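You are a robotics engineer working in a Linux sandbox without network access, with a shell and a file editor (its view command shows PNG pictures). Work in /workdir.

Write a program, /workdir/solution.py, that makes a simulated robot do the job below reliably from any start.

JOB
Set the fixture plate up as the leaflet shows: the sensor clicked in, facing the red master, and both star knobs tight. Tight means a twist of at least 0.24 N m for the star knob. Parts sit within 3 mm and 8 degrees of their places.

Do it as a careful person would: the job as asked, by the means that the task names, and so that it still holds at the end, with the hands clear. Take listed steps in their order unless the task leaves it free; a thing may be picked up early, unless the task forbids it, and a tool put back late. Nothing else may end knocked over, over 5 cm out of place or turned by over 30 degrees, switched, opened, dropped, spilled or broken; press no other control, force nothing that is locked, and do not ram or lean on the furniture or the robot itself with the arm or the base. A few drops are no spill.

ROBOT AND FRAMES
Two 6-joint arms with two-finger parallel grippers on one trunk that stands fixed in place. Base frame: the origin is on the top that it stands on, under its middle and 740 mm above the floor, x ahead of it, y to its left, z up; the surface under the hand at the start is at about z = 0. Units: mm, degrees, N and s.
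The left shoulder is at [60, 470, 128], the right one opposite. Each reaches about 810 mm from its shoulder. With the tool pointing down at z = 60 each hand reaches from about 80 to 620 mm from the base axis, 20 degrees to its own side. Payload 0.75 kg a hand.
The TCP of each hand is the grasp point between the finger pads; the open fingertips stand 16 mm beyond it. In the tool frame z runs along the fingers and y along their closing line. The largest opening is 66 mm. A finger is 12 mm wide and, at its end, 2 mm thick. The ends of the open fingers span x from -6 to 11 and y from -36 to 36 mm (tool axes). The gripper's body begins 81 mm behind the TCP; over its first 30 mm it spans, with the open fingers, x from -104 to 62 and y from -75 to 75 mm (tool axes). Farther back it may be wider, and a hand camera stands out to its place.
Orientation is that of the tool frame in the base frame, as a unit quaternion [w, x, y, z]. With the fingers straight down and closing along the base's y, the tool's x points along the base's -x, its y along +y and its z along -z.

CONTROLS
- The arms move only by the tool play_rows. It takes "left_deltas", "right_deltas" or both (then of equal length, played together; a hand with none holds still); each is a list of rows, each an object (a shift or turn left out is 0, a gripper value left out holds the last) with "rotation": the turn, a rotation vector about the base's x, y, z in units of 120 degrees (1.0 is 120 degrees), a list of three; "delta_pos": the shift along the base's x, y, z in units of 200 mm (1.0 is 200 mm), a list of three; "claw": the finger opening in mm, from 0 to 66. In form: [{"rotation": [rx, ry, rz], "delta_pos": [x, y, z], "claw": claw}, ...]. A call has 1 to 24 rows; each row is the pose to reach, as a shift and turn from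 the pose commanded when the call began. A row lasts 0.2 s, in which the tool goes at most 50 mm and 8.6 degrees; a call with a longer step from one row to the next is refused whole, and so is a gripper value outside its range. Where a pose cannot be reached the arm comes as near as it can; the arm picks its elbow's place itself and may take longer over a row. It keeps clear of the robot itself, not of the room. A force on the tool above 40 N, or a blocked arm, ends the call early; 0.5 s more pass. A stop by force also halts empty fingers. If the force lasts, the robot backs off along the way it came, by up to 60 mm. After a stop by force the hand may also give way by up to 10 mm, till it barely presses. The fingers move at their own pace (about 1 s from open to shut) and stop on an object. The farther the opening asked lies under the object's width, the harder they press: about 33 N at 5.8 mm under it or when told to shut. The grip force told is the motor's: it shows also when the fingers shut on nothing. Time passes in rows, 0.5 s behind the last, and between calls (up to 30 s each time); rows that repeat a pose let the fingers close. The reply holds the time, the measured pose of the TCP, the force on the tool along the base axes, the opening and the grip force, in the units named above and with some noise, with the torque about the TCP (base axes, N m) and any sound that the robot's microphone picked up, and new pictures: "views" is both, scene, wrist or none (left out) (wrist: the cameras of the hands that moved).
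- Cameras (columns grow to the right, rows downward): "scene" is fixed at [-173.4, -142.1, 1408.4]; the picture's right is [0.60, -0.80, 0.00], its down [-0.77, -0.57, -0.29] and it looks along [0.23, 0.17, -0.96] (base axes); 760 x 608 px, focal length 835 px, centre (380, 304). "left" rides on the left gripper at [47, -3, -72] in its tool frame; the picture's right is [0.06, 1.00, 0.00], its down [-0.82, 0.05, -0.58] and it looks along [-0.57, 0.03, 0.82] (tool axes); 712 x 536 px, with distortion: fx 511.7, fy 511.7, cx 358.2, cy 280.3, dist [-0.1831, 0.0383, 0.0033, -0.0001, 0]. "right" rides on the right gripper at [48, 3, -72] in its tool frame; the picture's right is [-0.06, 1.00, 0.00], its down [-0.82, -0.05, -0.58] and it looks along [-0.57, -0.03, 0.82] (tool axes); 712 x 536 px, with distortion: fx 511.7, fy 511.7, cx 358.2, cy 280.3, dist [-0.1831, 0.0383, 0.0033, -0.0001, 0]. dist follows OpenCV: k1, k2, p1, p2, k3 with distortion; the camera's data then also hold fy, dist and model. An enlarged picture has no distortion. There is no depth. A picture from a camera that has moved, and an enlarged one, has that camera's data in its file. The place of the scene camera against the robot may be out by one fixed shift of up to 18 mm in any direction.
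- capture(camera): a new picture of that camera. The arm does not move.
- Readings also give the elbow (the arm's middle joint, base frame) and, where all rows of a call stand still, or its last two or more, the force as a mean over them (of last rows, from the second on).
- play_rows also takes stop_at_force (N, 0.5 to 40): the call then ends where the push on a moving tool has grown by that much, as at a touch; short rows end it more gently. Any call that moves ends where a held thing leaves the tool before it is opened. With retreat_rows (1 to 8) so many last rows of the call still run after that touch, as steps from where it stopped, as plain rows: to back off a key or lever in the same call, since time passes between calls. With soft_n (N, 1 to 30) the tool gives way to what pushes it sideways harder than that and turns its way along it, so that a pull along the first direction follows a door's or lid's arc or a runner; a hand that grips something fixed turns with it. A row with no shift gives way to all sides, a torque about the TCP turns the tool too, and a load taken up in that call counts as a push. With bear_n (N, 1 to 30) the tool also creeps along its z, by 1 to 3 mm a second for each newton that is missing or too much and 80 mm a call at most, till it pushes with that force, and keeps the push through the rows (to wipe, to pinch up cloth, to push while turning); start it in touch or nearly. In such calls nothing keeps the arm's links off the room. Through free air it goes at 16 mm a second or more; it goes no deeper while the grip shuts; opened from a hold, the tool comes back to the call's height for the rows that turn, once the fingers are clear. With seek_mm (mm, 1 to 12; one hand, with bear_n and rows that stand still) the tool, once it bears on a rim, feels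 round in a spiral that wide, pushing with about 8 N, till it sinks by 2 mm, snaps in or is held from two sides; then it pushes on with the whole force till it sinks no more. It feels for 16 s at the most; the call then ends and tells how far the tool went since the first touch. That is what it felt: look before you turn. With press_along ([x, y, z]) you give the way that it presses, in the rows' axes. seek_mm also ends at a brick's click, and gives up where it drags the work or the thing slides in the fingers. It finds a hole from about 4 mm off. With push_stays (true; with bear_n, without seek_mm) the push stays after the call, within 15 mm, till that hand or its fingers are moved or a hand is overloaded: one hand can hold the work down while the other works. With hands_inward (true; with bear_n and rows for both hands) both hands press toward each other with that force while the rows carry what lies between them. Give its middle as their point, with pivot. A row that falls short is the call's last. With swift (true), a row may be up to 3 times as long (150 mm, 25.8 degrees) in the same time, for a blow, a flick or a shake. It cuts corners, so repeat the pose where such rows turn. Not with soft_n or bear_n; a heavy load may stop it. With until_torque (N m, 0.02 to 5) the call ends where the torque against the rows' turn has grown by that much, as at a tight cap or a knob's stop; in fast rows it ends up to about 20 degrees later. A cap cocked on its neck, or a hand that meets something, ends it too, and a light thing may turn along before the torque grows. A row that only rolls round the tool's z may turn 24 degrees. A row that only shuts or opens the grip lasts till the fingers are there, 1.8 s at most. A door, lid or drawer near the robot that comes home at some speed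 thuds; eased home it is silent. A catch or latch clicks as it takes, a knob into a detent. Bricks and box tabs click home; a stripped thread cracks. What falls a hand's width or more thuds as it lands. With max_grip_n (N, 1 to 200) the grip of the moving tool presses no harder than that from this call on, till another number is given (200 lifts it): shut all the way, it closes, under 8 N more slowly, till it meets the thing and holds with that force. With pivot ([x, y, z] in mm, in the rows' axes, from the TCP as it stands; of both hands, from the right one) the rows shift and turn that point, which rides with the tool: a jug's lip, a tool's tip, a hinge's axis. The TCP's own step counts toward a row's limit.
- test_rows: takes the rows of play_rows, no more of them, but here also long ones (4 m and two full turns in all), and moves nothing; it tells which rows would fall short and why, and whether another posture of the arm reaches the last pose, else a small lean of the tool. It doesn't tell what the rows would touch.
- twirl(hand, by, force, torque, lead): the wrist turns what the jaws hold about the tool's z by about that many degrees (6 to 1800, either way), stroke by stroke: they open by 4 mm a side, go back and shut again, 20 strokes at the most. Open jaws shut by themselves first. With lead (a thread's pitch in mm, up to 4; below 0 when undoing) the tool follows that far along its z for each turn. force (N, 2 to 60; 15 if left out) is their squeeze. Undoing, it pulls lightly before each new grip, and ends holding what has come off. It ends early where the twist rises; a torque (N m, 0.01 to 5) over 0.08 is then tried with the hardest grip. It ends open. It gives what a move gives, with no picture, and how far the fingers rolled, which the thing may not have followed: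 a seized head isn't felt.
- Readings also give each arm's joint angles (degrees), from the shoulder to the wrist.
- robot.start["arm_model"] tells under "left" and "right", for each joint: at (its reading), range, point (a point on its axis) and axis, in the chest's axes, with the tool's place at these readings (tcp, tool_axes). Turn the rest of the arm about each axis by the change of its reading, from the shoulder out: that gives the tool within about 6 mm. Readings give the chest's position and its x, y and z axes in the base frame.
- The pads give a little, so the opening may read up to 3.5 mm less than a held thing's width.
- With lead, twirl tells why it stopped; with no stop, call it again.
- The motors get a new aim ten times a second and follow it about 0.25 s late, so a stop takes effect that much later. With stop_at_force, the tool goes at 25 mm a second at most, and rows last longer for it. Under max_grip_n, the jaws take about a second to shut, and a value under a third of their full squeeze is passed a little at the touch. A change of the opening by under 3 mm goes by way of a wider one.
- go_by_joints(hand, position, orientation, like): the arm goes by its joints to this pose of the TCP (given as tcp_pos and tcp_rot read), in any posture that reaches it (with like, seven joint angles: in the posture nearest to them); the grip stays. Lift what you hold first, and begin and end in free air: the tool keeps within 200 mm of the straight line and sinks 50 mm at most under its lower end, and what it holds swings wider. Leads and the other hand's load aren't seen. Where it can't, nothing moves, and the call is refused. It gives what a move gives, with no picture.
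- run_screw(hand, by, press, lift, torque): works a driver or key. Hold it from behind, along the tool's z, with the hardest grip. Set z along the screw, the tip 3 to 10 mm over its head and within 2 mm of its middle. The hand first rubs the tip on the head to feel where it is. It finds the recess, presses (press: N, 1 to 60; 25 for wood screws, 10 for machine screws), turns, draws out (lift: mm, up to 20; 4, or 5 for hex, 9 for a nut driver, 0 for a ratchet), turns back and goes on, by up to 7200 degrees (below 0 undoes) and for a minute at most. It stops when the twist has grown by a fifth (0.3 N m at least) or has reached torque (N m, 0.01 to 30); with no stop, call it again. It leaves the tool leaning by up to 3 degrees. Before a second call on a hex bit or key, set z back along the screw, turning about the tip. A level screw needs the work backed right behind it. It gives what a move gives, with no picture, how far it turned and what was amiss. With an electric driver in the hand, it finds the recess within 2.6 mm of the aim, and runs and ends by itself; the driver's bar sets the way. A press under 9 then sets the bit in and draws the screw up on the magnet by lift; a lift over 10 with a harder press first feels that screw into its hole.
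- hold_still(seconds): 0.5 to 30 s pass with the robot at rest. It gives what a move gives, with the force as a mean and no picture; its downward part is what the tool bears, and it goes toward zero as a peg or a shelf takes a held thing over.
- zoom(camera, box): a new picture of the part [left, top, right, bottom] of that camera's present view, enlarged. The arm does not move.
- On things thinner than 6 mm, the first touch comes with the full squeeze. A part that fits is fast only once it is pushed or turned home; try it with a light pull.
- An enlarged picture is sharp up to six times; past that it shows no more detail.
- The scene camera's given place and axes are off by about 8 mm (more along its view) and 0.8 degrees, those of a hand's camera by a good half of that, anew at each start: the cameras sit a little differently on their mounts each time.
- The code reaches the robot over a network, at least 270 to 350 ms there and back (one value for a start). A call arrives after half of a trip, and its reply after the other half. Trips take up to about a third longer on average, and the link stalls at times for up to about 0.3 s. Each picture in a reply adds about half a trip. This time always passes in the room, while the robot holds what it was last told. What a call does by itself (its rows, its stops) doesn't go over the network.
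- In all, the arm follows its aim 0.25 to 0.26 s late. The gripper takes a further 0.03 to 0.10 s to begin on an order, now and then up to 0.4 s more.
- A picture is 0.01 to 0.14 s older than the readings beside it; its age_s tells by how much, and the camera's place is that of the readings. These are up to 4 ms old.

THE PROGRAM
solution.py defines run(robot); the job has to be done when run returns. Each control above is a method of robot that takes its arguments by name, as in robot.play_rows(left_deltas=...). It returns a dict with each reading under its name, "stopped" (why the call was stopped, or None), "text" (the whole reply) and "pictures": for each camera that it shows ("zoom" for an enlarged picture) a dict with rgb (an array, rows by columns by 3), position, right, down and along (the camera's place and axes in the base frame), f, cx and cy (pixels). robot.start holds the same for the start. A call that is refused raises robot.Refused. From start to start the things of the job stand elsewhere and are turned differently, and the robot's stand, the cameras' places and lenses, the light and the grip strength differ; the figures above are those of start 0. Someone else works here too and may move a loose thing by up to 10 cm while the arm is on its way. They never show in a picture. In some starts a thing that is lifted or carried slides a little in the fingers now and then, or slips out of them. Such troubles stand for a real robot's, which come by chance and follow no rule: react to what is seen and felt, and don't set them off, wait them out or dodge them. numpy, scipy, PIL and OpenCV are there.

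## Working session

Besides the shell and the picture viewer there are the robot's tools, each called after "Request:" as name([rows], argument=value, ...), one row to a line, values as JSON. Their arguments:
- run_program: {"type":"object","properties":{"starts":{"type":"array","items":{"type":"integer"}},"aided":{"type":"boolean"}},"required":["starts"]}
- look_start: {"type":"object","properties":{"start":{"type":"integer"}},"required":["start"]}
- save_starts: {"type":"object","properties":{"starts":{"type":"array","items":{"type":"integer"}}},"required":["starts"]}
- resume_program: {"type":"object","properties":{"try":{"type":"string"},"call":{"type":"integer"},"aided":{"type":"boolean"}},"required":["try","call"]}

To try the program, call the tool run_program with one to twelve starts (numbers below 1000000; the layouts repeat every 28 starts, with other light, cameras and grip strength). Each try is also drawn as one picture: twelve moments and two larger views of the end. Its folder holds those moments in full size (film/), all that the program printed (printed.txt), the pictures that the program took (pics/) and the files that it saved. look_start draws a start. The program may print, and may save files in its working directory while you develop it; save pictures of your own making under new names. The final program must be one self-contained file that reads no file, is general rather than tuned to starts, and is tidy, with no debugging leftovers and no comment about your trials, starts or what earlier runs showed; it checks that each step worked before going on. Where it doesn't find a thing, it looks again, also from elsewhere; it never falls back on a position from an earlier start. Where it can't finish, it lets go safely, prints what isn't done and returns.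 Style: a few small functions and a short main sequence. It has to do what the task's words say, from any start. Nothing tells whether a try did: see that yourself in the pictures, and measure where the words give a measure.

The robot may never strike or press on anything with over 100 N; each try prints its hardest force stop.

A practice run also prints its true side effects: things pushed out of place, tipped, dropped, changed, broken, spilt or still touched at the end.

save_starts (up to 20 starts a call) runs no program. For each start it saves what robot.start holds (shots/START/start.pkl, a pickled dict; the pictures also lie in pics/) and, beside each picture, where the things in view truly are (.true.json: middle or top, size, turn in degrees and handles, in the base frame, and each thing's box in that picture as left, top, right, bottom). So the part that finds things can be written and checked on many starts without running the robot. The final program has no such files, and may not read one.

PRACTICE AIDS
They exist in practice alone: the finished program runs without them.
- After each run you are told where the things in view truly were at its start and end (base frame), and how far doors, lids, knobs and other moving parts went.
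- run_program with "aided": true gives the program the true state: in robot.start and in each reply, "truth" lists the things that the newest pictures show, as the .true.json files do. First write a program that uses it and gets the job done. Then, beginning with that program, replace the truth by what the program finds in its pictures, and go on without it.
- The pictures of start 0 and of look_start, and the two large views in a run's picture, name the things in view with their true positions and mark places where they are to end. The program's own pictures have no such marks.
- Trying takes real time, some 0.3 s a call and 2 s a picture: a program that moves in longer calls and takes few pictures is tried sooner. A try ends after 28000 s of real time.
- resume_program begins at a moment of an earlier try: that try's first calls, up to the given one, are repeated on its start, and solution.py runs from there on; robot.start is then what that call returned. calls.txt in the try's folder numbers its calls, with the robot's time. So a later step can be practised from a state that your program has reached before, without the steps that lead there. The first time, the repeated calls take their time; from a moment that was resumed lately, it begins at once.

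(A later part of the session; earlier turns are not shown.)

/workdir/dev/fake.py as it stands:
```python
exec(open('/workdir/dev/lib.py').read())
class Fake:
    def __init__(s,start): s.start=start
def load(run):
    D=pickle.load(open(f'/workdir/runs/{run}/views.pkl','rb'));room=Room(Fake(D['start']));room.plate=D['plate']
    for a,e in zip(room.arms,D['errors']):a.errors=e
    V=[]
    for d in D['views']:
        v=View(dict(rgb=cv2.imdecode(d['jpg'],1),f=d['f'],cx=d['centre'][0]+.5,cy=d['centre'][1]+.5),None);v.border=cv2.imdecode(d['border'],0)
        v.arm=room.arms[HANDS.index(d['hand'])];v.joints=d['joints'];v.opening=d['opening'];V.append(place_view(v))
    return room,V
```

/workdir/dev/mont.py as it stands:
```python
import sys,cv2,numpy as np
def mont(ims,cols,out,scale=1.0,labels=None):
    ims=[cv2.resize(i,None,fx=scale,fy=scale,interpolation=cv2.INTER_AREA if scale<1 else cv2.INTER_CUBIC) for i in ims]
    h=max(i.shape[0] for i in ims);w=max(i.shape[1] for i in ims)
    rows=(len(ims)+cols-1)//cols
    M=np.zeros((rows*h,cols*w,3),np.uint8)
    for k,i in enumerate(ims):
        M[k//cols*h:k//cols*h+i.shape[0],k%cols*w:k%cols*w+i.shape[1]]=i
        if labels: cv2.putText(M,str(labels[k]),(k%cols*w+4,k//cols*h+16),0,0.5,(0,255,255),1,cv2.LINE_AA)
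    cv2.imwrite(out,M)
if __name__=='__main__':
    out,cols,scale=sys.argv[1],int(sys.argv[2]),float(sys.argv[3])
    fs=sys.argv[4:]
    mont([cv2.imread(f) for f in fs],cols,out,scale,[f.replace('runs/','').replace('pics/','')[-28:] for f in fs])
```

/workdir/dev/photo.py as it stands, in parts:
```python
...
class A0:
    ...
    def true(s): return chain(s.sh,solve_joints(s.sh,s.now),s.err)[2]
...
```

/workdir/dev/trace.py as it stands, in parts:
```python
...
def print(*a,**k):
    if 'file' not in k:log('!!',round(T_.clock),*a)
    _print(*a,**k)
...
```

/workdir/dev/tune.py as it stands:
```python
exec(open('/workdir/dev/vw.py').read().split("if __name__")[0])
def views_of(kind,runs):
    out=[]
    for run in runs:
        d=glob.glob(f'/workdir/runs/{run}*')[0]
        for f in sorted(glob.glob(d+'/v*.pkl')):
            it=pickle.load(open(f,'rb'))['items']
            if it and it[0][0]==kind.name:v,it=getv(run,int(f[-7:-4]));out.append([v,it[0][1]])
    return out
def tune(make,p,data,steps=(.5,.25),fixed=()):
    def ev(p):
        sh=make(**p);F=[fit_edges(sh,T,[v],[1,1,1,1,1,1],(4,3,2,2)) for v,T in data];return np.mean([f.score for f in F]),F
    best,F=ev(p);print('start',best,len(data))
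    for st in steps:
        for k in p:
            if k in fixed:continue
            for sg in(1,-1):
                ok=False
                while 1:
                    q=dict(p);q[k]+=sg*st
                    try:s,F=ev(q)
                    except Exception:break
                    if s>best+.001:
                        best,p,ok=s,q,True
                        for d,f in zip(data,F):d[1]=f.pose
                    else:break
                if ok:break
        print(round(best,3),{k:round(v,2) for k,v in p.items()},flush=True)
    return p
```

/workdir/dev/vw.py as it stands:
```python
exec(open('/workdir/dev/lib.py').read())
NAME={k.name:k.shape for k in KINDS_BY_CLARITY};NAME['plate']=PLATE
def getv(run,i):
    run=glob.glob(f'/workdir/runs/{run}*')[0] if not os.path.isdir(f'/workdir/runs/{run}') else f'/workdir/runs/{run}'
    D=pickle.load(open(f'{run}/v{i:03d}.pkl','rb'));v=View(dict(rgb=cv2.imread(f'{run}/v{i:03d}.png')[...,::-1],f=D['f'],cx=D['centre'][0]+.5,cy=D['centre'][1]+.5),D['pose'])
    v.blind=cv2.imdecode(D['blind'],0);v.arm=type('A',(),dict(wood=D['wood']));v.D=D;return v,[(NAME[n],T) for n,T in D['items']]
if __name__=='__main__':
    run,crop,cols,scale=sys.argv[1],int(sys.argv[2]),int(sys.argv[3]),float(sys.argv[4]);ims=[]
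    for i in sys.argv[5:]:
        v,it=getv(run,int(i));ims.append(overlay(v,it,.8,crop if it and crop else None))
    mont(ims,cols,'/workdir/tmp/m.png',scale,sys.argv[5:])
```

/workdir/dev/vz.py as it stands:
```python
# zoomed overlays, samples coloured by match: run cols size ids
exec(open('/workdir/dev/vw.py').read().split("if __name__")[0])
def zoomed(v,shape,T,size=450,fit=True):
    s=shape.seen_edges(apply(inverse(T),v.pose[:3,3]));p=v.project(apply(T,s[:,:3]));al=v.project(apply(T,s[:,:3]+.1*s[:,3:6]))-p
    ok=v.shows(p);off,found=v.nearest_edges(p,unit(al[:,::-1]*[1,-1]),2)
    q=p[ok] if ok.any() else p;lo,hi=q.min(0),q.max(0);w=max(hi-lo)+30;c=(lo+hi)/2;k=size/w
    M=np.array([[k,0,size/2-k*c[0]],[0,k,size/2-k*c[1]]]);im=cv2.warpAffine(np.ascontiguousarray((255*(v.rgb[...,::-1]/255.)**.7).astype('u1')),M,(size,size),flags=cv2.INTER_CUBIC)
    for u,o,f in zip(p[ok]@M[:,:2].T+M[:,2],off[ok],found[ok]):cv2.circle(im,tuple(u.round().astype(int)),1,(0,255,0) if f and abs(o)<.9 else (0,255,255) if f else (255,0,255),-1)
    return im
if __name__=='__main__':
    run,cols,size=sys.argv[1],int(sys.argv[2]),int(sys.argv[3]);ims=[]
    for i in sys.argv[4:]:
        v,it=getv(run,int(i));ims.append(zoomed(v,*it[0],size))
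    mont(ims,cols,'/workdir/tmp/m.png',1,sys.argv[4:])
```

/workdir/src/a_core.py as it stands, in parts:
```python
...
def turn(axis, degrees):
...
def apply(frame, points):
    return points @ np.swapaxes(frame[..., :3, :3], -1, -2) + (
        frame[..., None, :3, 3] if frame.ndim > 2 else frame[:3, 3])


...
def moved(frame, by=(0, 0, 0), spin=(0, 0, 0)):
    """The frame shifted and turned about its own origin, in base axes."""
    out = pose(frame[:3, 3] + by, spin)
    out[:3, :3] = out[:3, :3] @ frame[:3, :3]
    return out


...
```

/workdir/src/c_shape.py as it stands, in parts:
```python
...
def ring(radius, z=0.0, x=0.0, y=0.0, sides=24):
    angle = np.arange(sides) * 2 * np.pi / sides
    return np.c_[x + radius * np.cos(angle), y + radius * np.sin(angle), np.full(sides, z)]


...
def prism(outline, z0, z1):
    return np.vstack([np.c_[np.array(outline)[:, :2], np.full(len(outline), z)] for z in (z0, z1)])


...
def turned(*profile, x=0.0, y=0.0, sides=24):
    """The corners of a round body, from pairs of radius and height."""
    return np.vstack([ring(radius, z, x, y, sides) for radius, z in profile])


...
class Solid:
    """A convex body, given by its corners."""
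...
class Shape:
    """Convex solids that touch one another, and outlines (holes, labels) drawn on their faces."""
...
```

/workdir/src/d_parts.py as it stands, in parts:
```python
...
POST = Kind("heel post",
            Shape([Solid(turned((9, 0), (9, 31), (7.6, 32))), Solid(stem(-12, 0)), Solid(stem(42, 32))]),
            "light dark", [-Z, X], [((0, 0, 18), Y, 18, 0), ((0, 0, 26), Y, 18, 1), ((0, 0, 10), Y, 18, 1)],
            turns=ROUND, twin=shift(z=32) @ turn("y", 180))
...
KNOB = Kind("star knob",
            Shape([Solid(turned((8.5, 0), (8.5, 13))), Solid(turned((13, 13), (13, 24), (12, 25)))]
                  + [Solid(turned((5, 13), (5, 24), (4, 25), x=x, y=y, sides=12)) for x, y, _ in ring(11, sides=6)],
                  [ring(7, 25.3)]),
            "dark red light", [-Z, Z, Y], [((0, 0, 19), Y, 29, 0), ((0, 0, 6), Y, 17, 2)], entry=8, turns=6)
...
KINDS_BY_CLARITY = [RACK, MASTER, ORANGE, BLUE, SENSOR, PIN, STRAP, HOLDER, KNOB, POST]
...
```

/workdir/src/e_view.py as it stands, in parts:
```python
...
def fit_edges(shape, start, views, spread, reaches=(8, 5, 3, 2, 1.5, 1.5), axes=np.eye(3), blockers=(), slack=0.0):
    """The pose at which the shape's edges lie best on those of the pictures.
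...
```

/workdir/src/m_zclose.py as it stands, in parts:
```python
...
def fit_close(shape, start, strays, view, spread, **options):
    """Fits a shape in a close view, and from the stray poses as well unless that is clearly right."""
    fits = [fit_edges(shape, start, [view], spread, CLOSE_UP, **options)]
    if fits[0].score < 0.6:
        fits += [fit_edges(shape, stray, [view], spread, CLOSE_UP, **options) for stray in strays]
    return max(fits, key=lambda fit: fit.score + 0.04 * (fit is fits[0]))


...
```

```bash
cd /workdir; export OMP_NUM_THREADS=1 OPENBLAS_NUM_THREADS=1; grep -h -i 'snap\|heard\|sound' runs/019_start*/log.txt | cut -c1-500 | head -5; cat dev/lib.py dev/truth.py; python3 dev/vz.py 019_start9 3 480 115 116 117 124 128 129
```

```text
  play_rows {'bear_n': 12, 'seek_mm': 4} [-0.6 0.7 1.6] [-1.7 -1.2 -0.2] F [0.8 -1.8 2.9] w 22.90 q6 -57.80 stopped in row 4 (left hand): it sank and bears again, or is held from two sides; the commanded pose is now the measured one the left tool went since the first touch: [-1.0, 1.3, -8.4] | heard: snap | stopped in row 4 (left hand): it sank and bears again, or is held from two sides; the commanded pose is now the measured one
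  play_rows {'bear_n': 12, 'seek_mm': 4} [0.3 0.4 0.7] [-0.5 -0.7 0.2] F [1.6 -2.8 4.7] w 22.80 q6 -63.71 stopped in row 4 (left hand): it sank and bears again, or is held from two sides; the commanded pose is now the measured one the left tool went since the first touch: [-2.0, 4.2, -9.4] | heard: snap | stopped in row 4 (left hand): it sank and bears again, or is held from two sides; the commanded pose is now the measured one
import glob,os,sys,pickle,json,time
sys.path.insert(0,'/workdir/dev')
for _f in sorted(glob.glob('/workdir/src/*.py')): exec(compile(open(_f).read(),_f,'exec'))
np.set_printoptions(precision=2,suppress=True,linewidth=200)
from mont import mont
def overlay(view,items,gamma=.7,crop=None,scale=1):
    im=np.ascontiguousarray((255*(view.rgb[...,::-1]/255.)**gamma).clip(0,255).astype('u1'))
    if scale!=1: im=cv2.resize(im,None,fx=scale,fy=scale,interpolation=cv2.INTER_CUBIC)
    allp=[]
    for shape,T in items:
        s=shape.seen_edges(apply(inverse(T),view.pose[:3,3]))
        p=(view.project(apply(T,s[:,:3]))+.5)*scale-.5;allp.append(p)
        for u in p:
            if np.abs(u).max()<9000: cv2.circle(im,tuple((u*16).round().astype(int)),16,(0,255,0) ,-1,cv2.LINE_AA,4)
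    if crop:
        p=np.vstack(allp);c=((p.min(0)+p.max(0))/2).astype(int);im=cv2.getRectSubPix(im,(crop,crop),(float(c[0]),float(c[1])))
    return im
exec(open('/workdir/dev/fake.py').read())
KINDS={'rest pin':PIN,'heel post':POST,'orange corner locator':ORANGE,'blue corner locator':BLUE,'sensor holder':HOLDER,'part sensor':SENSOR,'setting master':MASTER,'clamp strap':STRAP,'star knob':KNOB,'pin rack':RACK}
YAW0={HOLDER:90,SENSOR:90,MASTER:90}
def truth(start):
    out={}
    for s in(start%28,start%28+28):
      for cam in('scene','left','right'):
        f=f'/workdir/shots/{s}/pics/000_{cam}.true.json'
        if os.path.exists(f):
            for t in json.load(open(f))['things']:out[(t['name'],round(t['centre'][0]/4),round(t['centre'][1]/4))]=t
    return list(out.values())
def loadcal(run):
    D=pickle.load(open(f'/workdir/runs/{run}/views.pkl','rb'))
    if len(D['errors'][0])<len(NO_ERRORS):
        D['errors']=[np.r_[e,0,0] for e in D['errors']];pickle.dump(D,open(f'/workdir/runs/{run}/views.pkl','wb'))
        room,V=load(run);c=Calibration(room);c.guess=np.r_[room.plate[:2,3],heading(room.plate),D['errors'][0],D['errors'][1]];so=c.solve;c.solve=lambda:0
        for v in V[:24]:c.add(v)
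        so();D['errors']=[a.errors for a in room.arms];D['plate']=room.plate;pickle.dump(D,open(f'/workdir/runs/{run}/views.pkl','wb'))
    return load(run)
RUNS=['013_start5','013_start13','014_start0','014_start3','014_start7','014_start30','014_start37','014_start42']
PAL=np.array([(60,0,60),(110,150,190),(0,230,255),(0,120,255),(0,0,220),(0,200,0),(255,80,0),(20,20,20),(255,255,255)],'u1')
def prep(run):
    room,V=loadcal(run)
    for a in room.arms:a.wood=wood_chroma([v for v in V if v.arm is a],table_cells(room))
    return room,V
```

View /workdir/tmp/m.png

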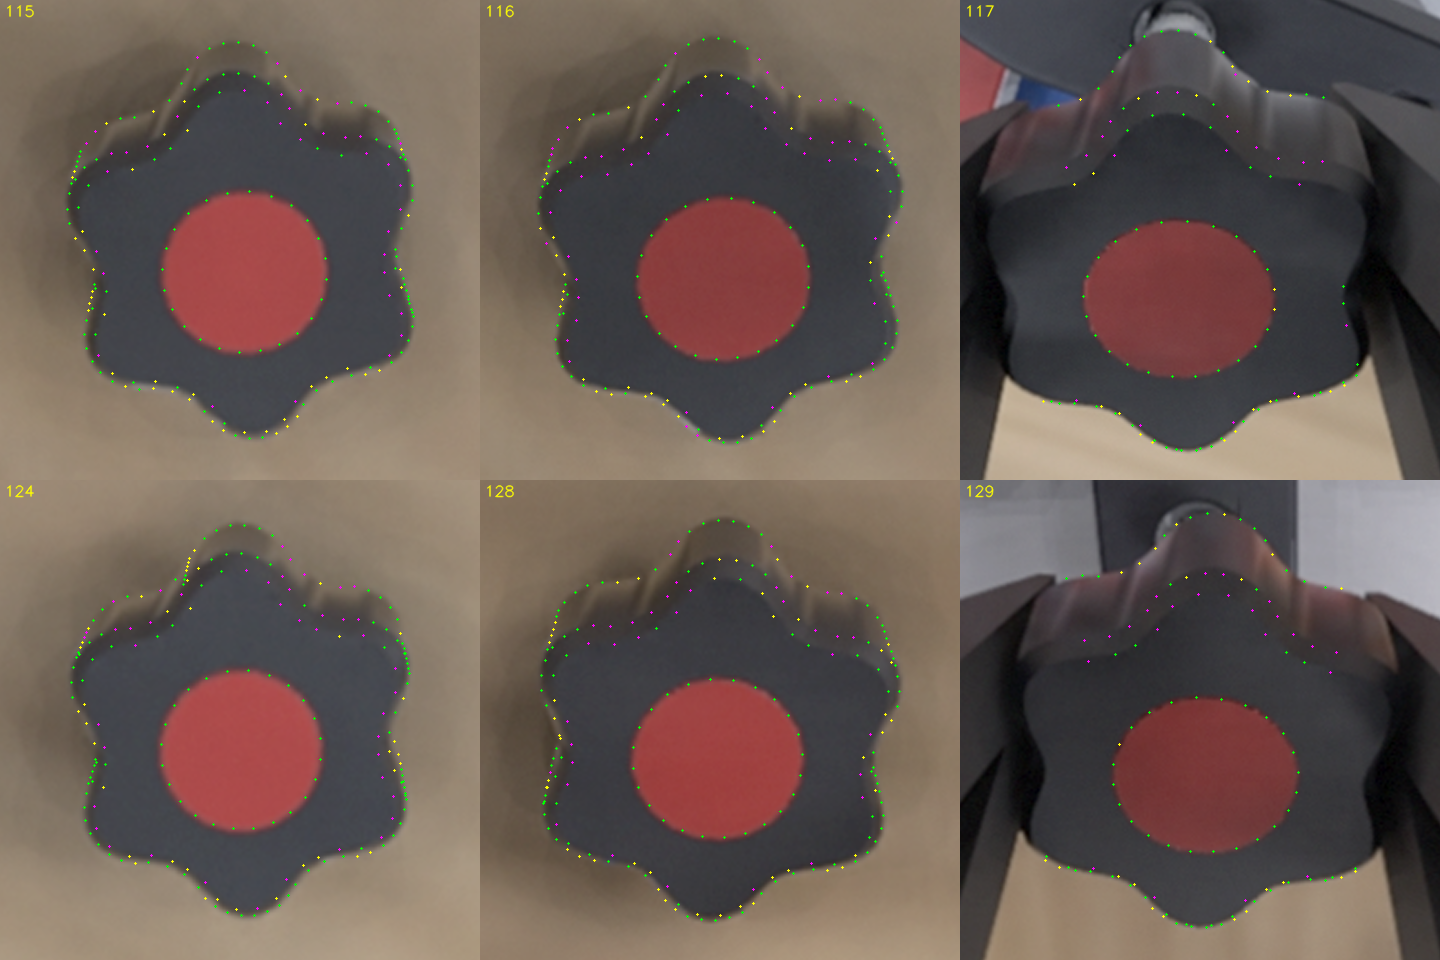

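```bash
cd /workdir; export OMP_NUM_THREADS=1 OPENBLAS_NUM_THREADS=1; cat > tmp/tk.py <<'E'
exec(open('/workdir/dev/tune.py').read())
import re
def good(kind,runs,lo):
    return [d for d in views_of(kind,runs) if fit_edges(kind.shape,d[1],[d[0]],[1]*6,(4,3,2,2)).score>lo]
def knob(r=3.5,c=12.5,w=5.5,b=11,core=12.8,z0=13,z1=24.5,cap=7,zc=25.3,hub=8.5):
    lobe=np.vstack([ring(r,0,c,sides=12)[[10,11,0,1,2]],[(b,w,0),(b,-w,0),(6,3,0),(6,-3,0)]])
    return Shape([Solid(turned((hub,0),(hub,z0))),Solid(turned((core,z0),(core,z1)))]+[Solid(prism(apply(turn('z',a),lobe),z0,z1)) for a in range(0,360,60)],[ring(cap,zc)])
data=good(KNOB,['019_start9','019_start0'],.42)[:16]
tune(knob,dict(r=3.5,c=12.5,w=5.5,b=11,core=12.8,z0=13,z1=24.5,cap=7,zc=25.3,hub=8.5),data,steps=(.5,.25),fixed=('hub',))
E
cat > tmp/tp.py <<'E'
exec(open('/workdir/dev/tune.py').read())
def post(R=9,c=1,cr=1.4,r=4,L=11,s=1.3,sr=1.3,H=32):
    body=turned((R-cr,0),(R,c),(R,H-c),(R-cr,H)) if c>0.01 else turned((R,0),(R,H))
    return Shape([Solid(body),Solid(turned((r,0),(r,-L+s),(r-sr,-L))),Solid(turned((r,H),(r,H+L-s),(r-sr,H+L)))])
data=[d for d in views_of(POST,['019_start9','019_start0'])];data=data[:7]+data[15:];print(len(data))
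p=tune(post,dict(R=9,c=1,cr=1,r=4,L=11,s=1.3,sr=1.3,H=32),data,steps=(.5,.25))
print([round(fit_edges(post(**p),T,[v],[1]*6,(4,3,2,2)).score,2) for v,T in data])
E
(timeout 550 python3 tmp/tk.py > tmp/tk.out 2>&1 &) ; timeout 550 python3 tmp/tp.py; sleep 20; cat tmp/tk.out
```

```text
Traceback (most recent call last):
  File "/workdir/tmp/tk.py", line 8, in <module>
    data=good(KNOB,['019_start9','019_start0'],.42)[:16]
         ~~~~^^^^^^^^^^^^^^^^^^^^^^^^^^^^^^^^^^^^^^
  File "/workdir/tmp/tk.py", line 4, in good
    return [d for d in views_of(kind,runs) if fit_edges(kind.shape,d[1],[d[0]],[1]*6,(4,3,2,2)).score>lo]
                       ~~~~~~~~^^^^^^^^^^^
  File "<string>", line 7, in views_of
KeyError: 'items'Traceback (most recent call last):
  File "/workdir/tmp/tp.py", line 5, in <module>
    data=[d for d in views_of(POST,['019_start9','019_start0'])];data=data[:7]+data[15:];print(len(data))
                     ~~~~~~~~^^^^^^^^^^^^^^^^^^^^^^^^^^^^^^^^^^
  File "<string>", line 7, in views_of
KeyError: 'items'
```

```bash
cd /workdir; export OMP_NUM_THREADS=1 OPENBLAS_NUM_THREADS=1; sed -i "s#/v\*.pkl#/v[0-9]*.pkl#" dev/tune.py
timeout 550 python3 tmp/tk.py > tmp/tk.out 2>&1 & timeout 550 python3 tmp/tp.py; wait; cat tmp/tk.out
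```

```text
26
start 0.5415351613363245 26
0.636 {'R': 9, 'c': 2.0, 'cr': 0.5, 'r': 4, 'L': 10.5, 's': 1.3, 'sr': 2.3, 'H': 32}
0.659 {'R': 9, 'c': 4.0, 'cr': 0.5, 'r': 4, 'L': 10.5, 's': 1.3, 'sr': 2.3, 'H': 32.25}
[np.float64(0.74), np.float64(0.76), np.float64(0.64), np.float64(0.73), np.float64(0.7), np.float64(0.7), np.float64(0.71), np.float64(0.56), np.float64(0.56), np.float64(0.63), np.float64(0.62), np.float64(0.6), np.float64(0.69), np.float64(0.6), np.float64(0.48), np.float64(0.79), np.float64(0.75), np.float64(0.65), np.float64(0.66), np.float64(0.59), np.float64(0.65), np.float64(0.77), np.float64(0.52), np.float64(0.61), np.float64(0.69), np.float64(0.72)]
start 0.5170795570226443 16
0.585 {'r': 3.5, 'c': 12.5, 'w': 6.0, 'b': 11, 'core': 12.8, 'z0': 12.5, 'z1': 24.0, 'cap': 7, 'zc': 25.3, 'hub': 8.5}
0.611 {'r': 3.5, 'c': 12.5, 'w': 6.25, 'b': 10.75, 'core': 12.8, 'z0': 12.25, 'z1': 24.0, 'cap': 7, 'zc': 25.3, 'hub': 8.5}
```

```bash
cd /workdir; export OMP_NUM_THREADS=1 OPENBLAS_NUM_THREADS=1; cat > tmp/tp2.py <<'E'
exec(open('/workdir/dev/vz.py').read().split("if __name__")[0].replace("exec(open('/workdir/dev/vw.py').read().split(\"",""))if 0 else None
exec(open('/workdir/dev/tune.py').read())
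src=open('/workdir/dev/vz.py').read();exec(src[src.index('def zoomed'):src.rindex('if __name__')])
def post(R=9,c=1,cr=1.4,r=4,L=11,s=1.3,sr=1.3,H=32):
    body=turned((R-cr,0),(R,c),(R,H-c),(R-cr,H)) if c>0.01 else turned((R,0),(R,H))
    return Shape([Solid(body),Solid(turned((r,0),(r,-L+s),(r-sr,-L))),Solid(turned((r,H),(r,H+L-s),(r-sr,H+L)))])
data=[d for d in views_of(POST,['019_start9','019_start0'])];print(len(data));data=data[:7]+data[15:]
for p in(dict(c=0),dict(c=1,cr=.5),dict(c=1,cr=.5,sr=2.3),dict(c=1,cr=.5,sr=2,s=2),dict(c=1,cr=.5,sr=.6,s=1.2),dict(c=1.4,cr=.7,sr=1,s=2),dict(c=4,cr=.5,sr=2.3,L=10.5)):
    F=[fit_edges(post(**p),T,[v],[2]*6,(8,5,4,3,2,2)) for v,T in data];print(p,np.mean([f.score for f in F]).round(3),np.min([f.score for f in F]).round(2))
p=dict(c=1,cr=.5,sr=2,s=2);sh=post(**p)
mont([zoomed(v,sh,fit_edges(sh,T,[v],[2]*6,(8,5,4,3,2,2)).pose,380) for v,T in [data[i] for i in(0,2,3,4,6,10,12,14)]],4,'/workdir/tmp/m.png',1,list('abcdefgh'))
E
python3 tmp/tp2.py
```

```text
34
{'c': 0} 0.602 0.41
{'c': 1, 'cr': 0.5} 0.618 0.46
{'c': 1, 'cr': 0.5, 'sr': 2.3} 0.624 0.45
{'c': 1, 'cr': 0.5, 'sr': 2, 's': 2} 0.53 0.36
{'c': 1, 'cr': 0.5, 'sr': 0.6, 's': 1.2} 0.535 0.37
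{'c': 1.4, 'cr': 0.7, 'sr': 1, 's': 2} 0.589 0.47
{'c': 4, 'cr': 0.5, 'sr': 2.3, 'L': 10.5} 0.646 0.47
```

View /workdir/tmp/m.png

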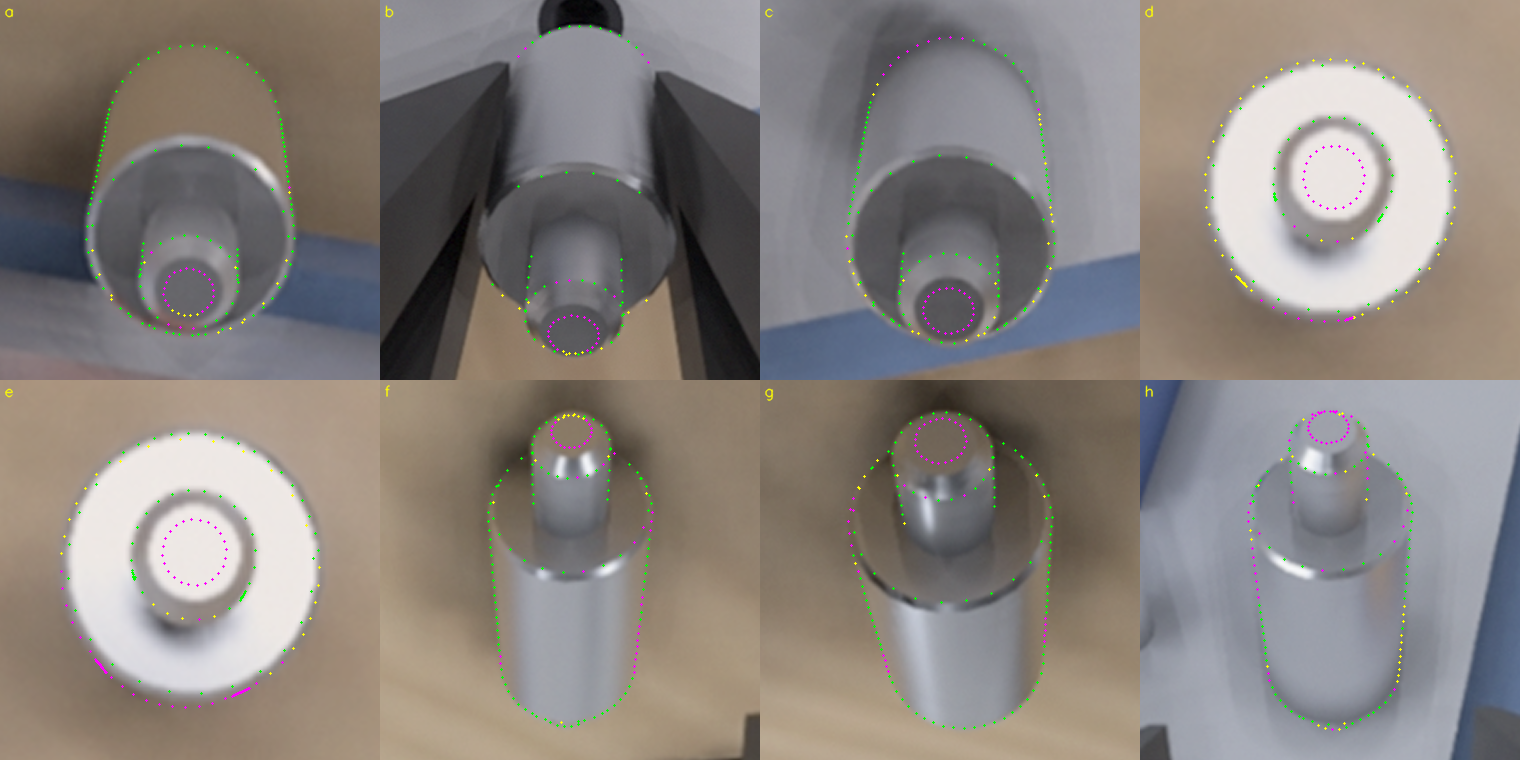

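```bash
cd /workdir; export OMP_NUM_THREADS=1 OPENBLAS_NUM_THREADS=1; cp -r src tmp/src_v2; cat > tmp/tp3.py <<'E'
exec(open('/workdir/dev/tune.py').read())
def post(R=9,c=1,cr=1.4,r=4,L=11,s=1.3,sr=1.3,H=32):
    body=turned((R-cr,0),(R,c),(R,H-c),(R-cr,H)) if c>0.01 else turned((R,0),(R,H))
    return Shape([Solid(body),Solid(turned((r,0),(r,-L+s),(r-sr,-L))),Solid(turned((r,H),(r,H+L-s),(r-sr,H+L)))])
data=[d for d in views_of(POST,['019_start9','019_start0'])];data=data[:7]+data[15:]
for p in(dict(c=1.2,cr=.7,sr=1.2,s=2),dict(c=1.2,cr=.7,sr=1.2,s=2,L=10.5),dict(c=1.2,cr=.7,sr=1.2,s=2,L=10),dict(c=1.2,cr=.5,sr=1.2,s=2,L=10),dict(c=1.2,cr=.5,sr=1.2,s=2,L=10.5),dict(c=1.2,cr=.5,sr=1.2,s=1.2,L=10),dict(c=1.2,cr=.5,sr=1.2,s=2,L=10,H=32.5)):
    F=[fit_edges(post(**p),T,[v],[2]*6,(8,5,4,3,2,2)) for v,T in data];print(p,np.mean([f.score for f in F]).round(3),np.min([f.score for f in F]).round(2))
# scores where nothing is
rng=np.random.default_rng(0)
for kind in KINDS_BY_CLARITY[1:]:
    D=views_of(kind,['019_start9'])[:2];S=[]
    for v,T in D:
        for by in ring(2*kind.shape.radius+8,sides=6):
            T2=moved(T,by);f=fit_close(kind.shape,T2,[moved(T2,b) for b in ring(6,sides=6)],v,[3,3,1,1,1,4])
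            if f.samples>20:S.append(f.score)
    print(kind.name,np.sort(S)[::-1][:6].round(2))
E
python3 tmp/tp3.py; python3 - <<'E'
import json,glob
for t in json.load(open('/workdir/shots/9/pics/000_scene.true.json'))['things']:
    if t['name'] in('heel post','rest pin','star knob'):print({k:v for k,v in t.items() if k!='box'})
E
```

```text
{'c': 1.2, 'cr': 0.7, 'sr': 1.2, 's': 2} 0.653 0.5
{'c': 1.2, 'cr': 0.7, 'sr': 1.2, 's': 2, 'L': 10.5} 0.633 0.48
{'c': 1.2, 'cr': 0.7, 'sr': 1.2, 's': 2, 'L': 10} 0.609 0.48
{'c': 1.2, 'cr': 0.5, 'sr': 1.2, 's': 2, 'L': 10} 0.614 0.48
{'c': 1.2, 'cr': 0.5, 'sr': 1.2, 's': 2, 'L': 10.5} 0.651 0.5
{'c': 1.2, 'cr': 0.5, 'sr': 1.2, 's': 1.2, 'L': 10} 0.622 0.48
{'c': 1.2, 'cr': 0.5, 'sr': 1.2, 's': 2, 'L': 10, 'H': 32.5} 0.611 0.47
master [0.04 0.03 0.   0.  ]
orange corner locator [0. 0. 0. 0. 0. 0.]
blue corner locator [0.13 0.1  0.06 0.05 0.01 0.  ]
sensor [0.01 0.   0.   0.   0.   0.  ]
rest pin [0.19 0.08 0.07 0.04 0.   0.  ]
clamp strap [0.01 0.01 0.01 0.   0.   0.  ]
sensor holder [0.17 0.14 0.11 0.11 0.06 0.06]
star knob [0.17 0.14 0.07 0.05 0.03 0.03]
heel post [0.34 0.19 0.16 0.   0.   0.  ]
{'name': 'rest pin', 'centre': [82.0, 338.0, 12.0], 'size': [16.0, 16.0, 24.0], 'yaw': 99.0, 'tilt': 0, 'foot_top_z': [0.0, 24.0]}
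{'name': 'rest pin', 'centre': [376.0, 234.0, 12.0], 'size': [16.0, 16.0, 24.0], 'yaw': 93.0, 'tilt': 0, 'foot_top_z': [0.0, 24.0]}
{'name': 'rest pin', 'centre': [118.0, 310.0, 12.0], 'size': [16.0, 16.0, 24.0], 'yaw': 6.0, 'tilt': 0, 'foot_top_z': [0.0, 24.0]}
{'name': 'heel post', 'centre': [417.0, 326.0, 27.0], 'size': [18.0, 18.0, 54.0], 'yaw': -80.0, 'tilt': 0, 'foot_top_z': [0.0, 54.0]}
{'name': 'heel post', 'centre': [218.0, 57.0, 27.0], 'size': [18.0, 18.0, 54.0], 'yaw': 45.0, 'tilt': 0, 'foot_top_z': [0.0, 54.0]}
{'name': 'star knob', 'centre': [455.0, -110.0, 13.0], 'size': [32.0, 28.0, 25.0], 'yaw': 59.0, 'tilt': 0, 'foot_top_z': [0.0, 25.0]}
{'name': 'star knob', 'centre': [260.0, -219.0, 13.0], 'size': [32.0, 28.0, 25.0], 'yaw': 89.0, 'tilt': 0, 'foot_top_z': [0.0, 25.0]}
```

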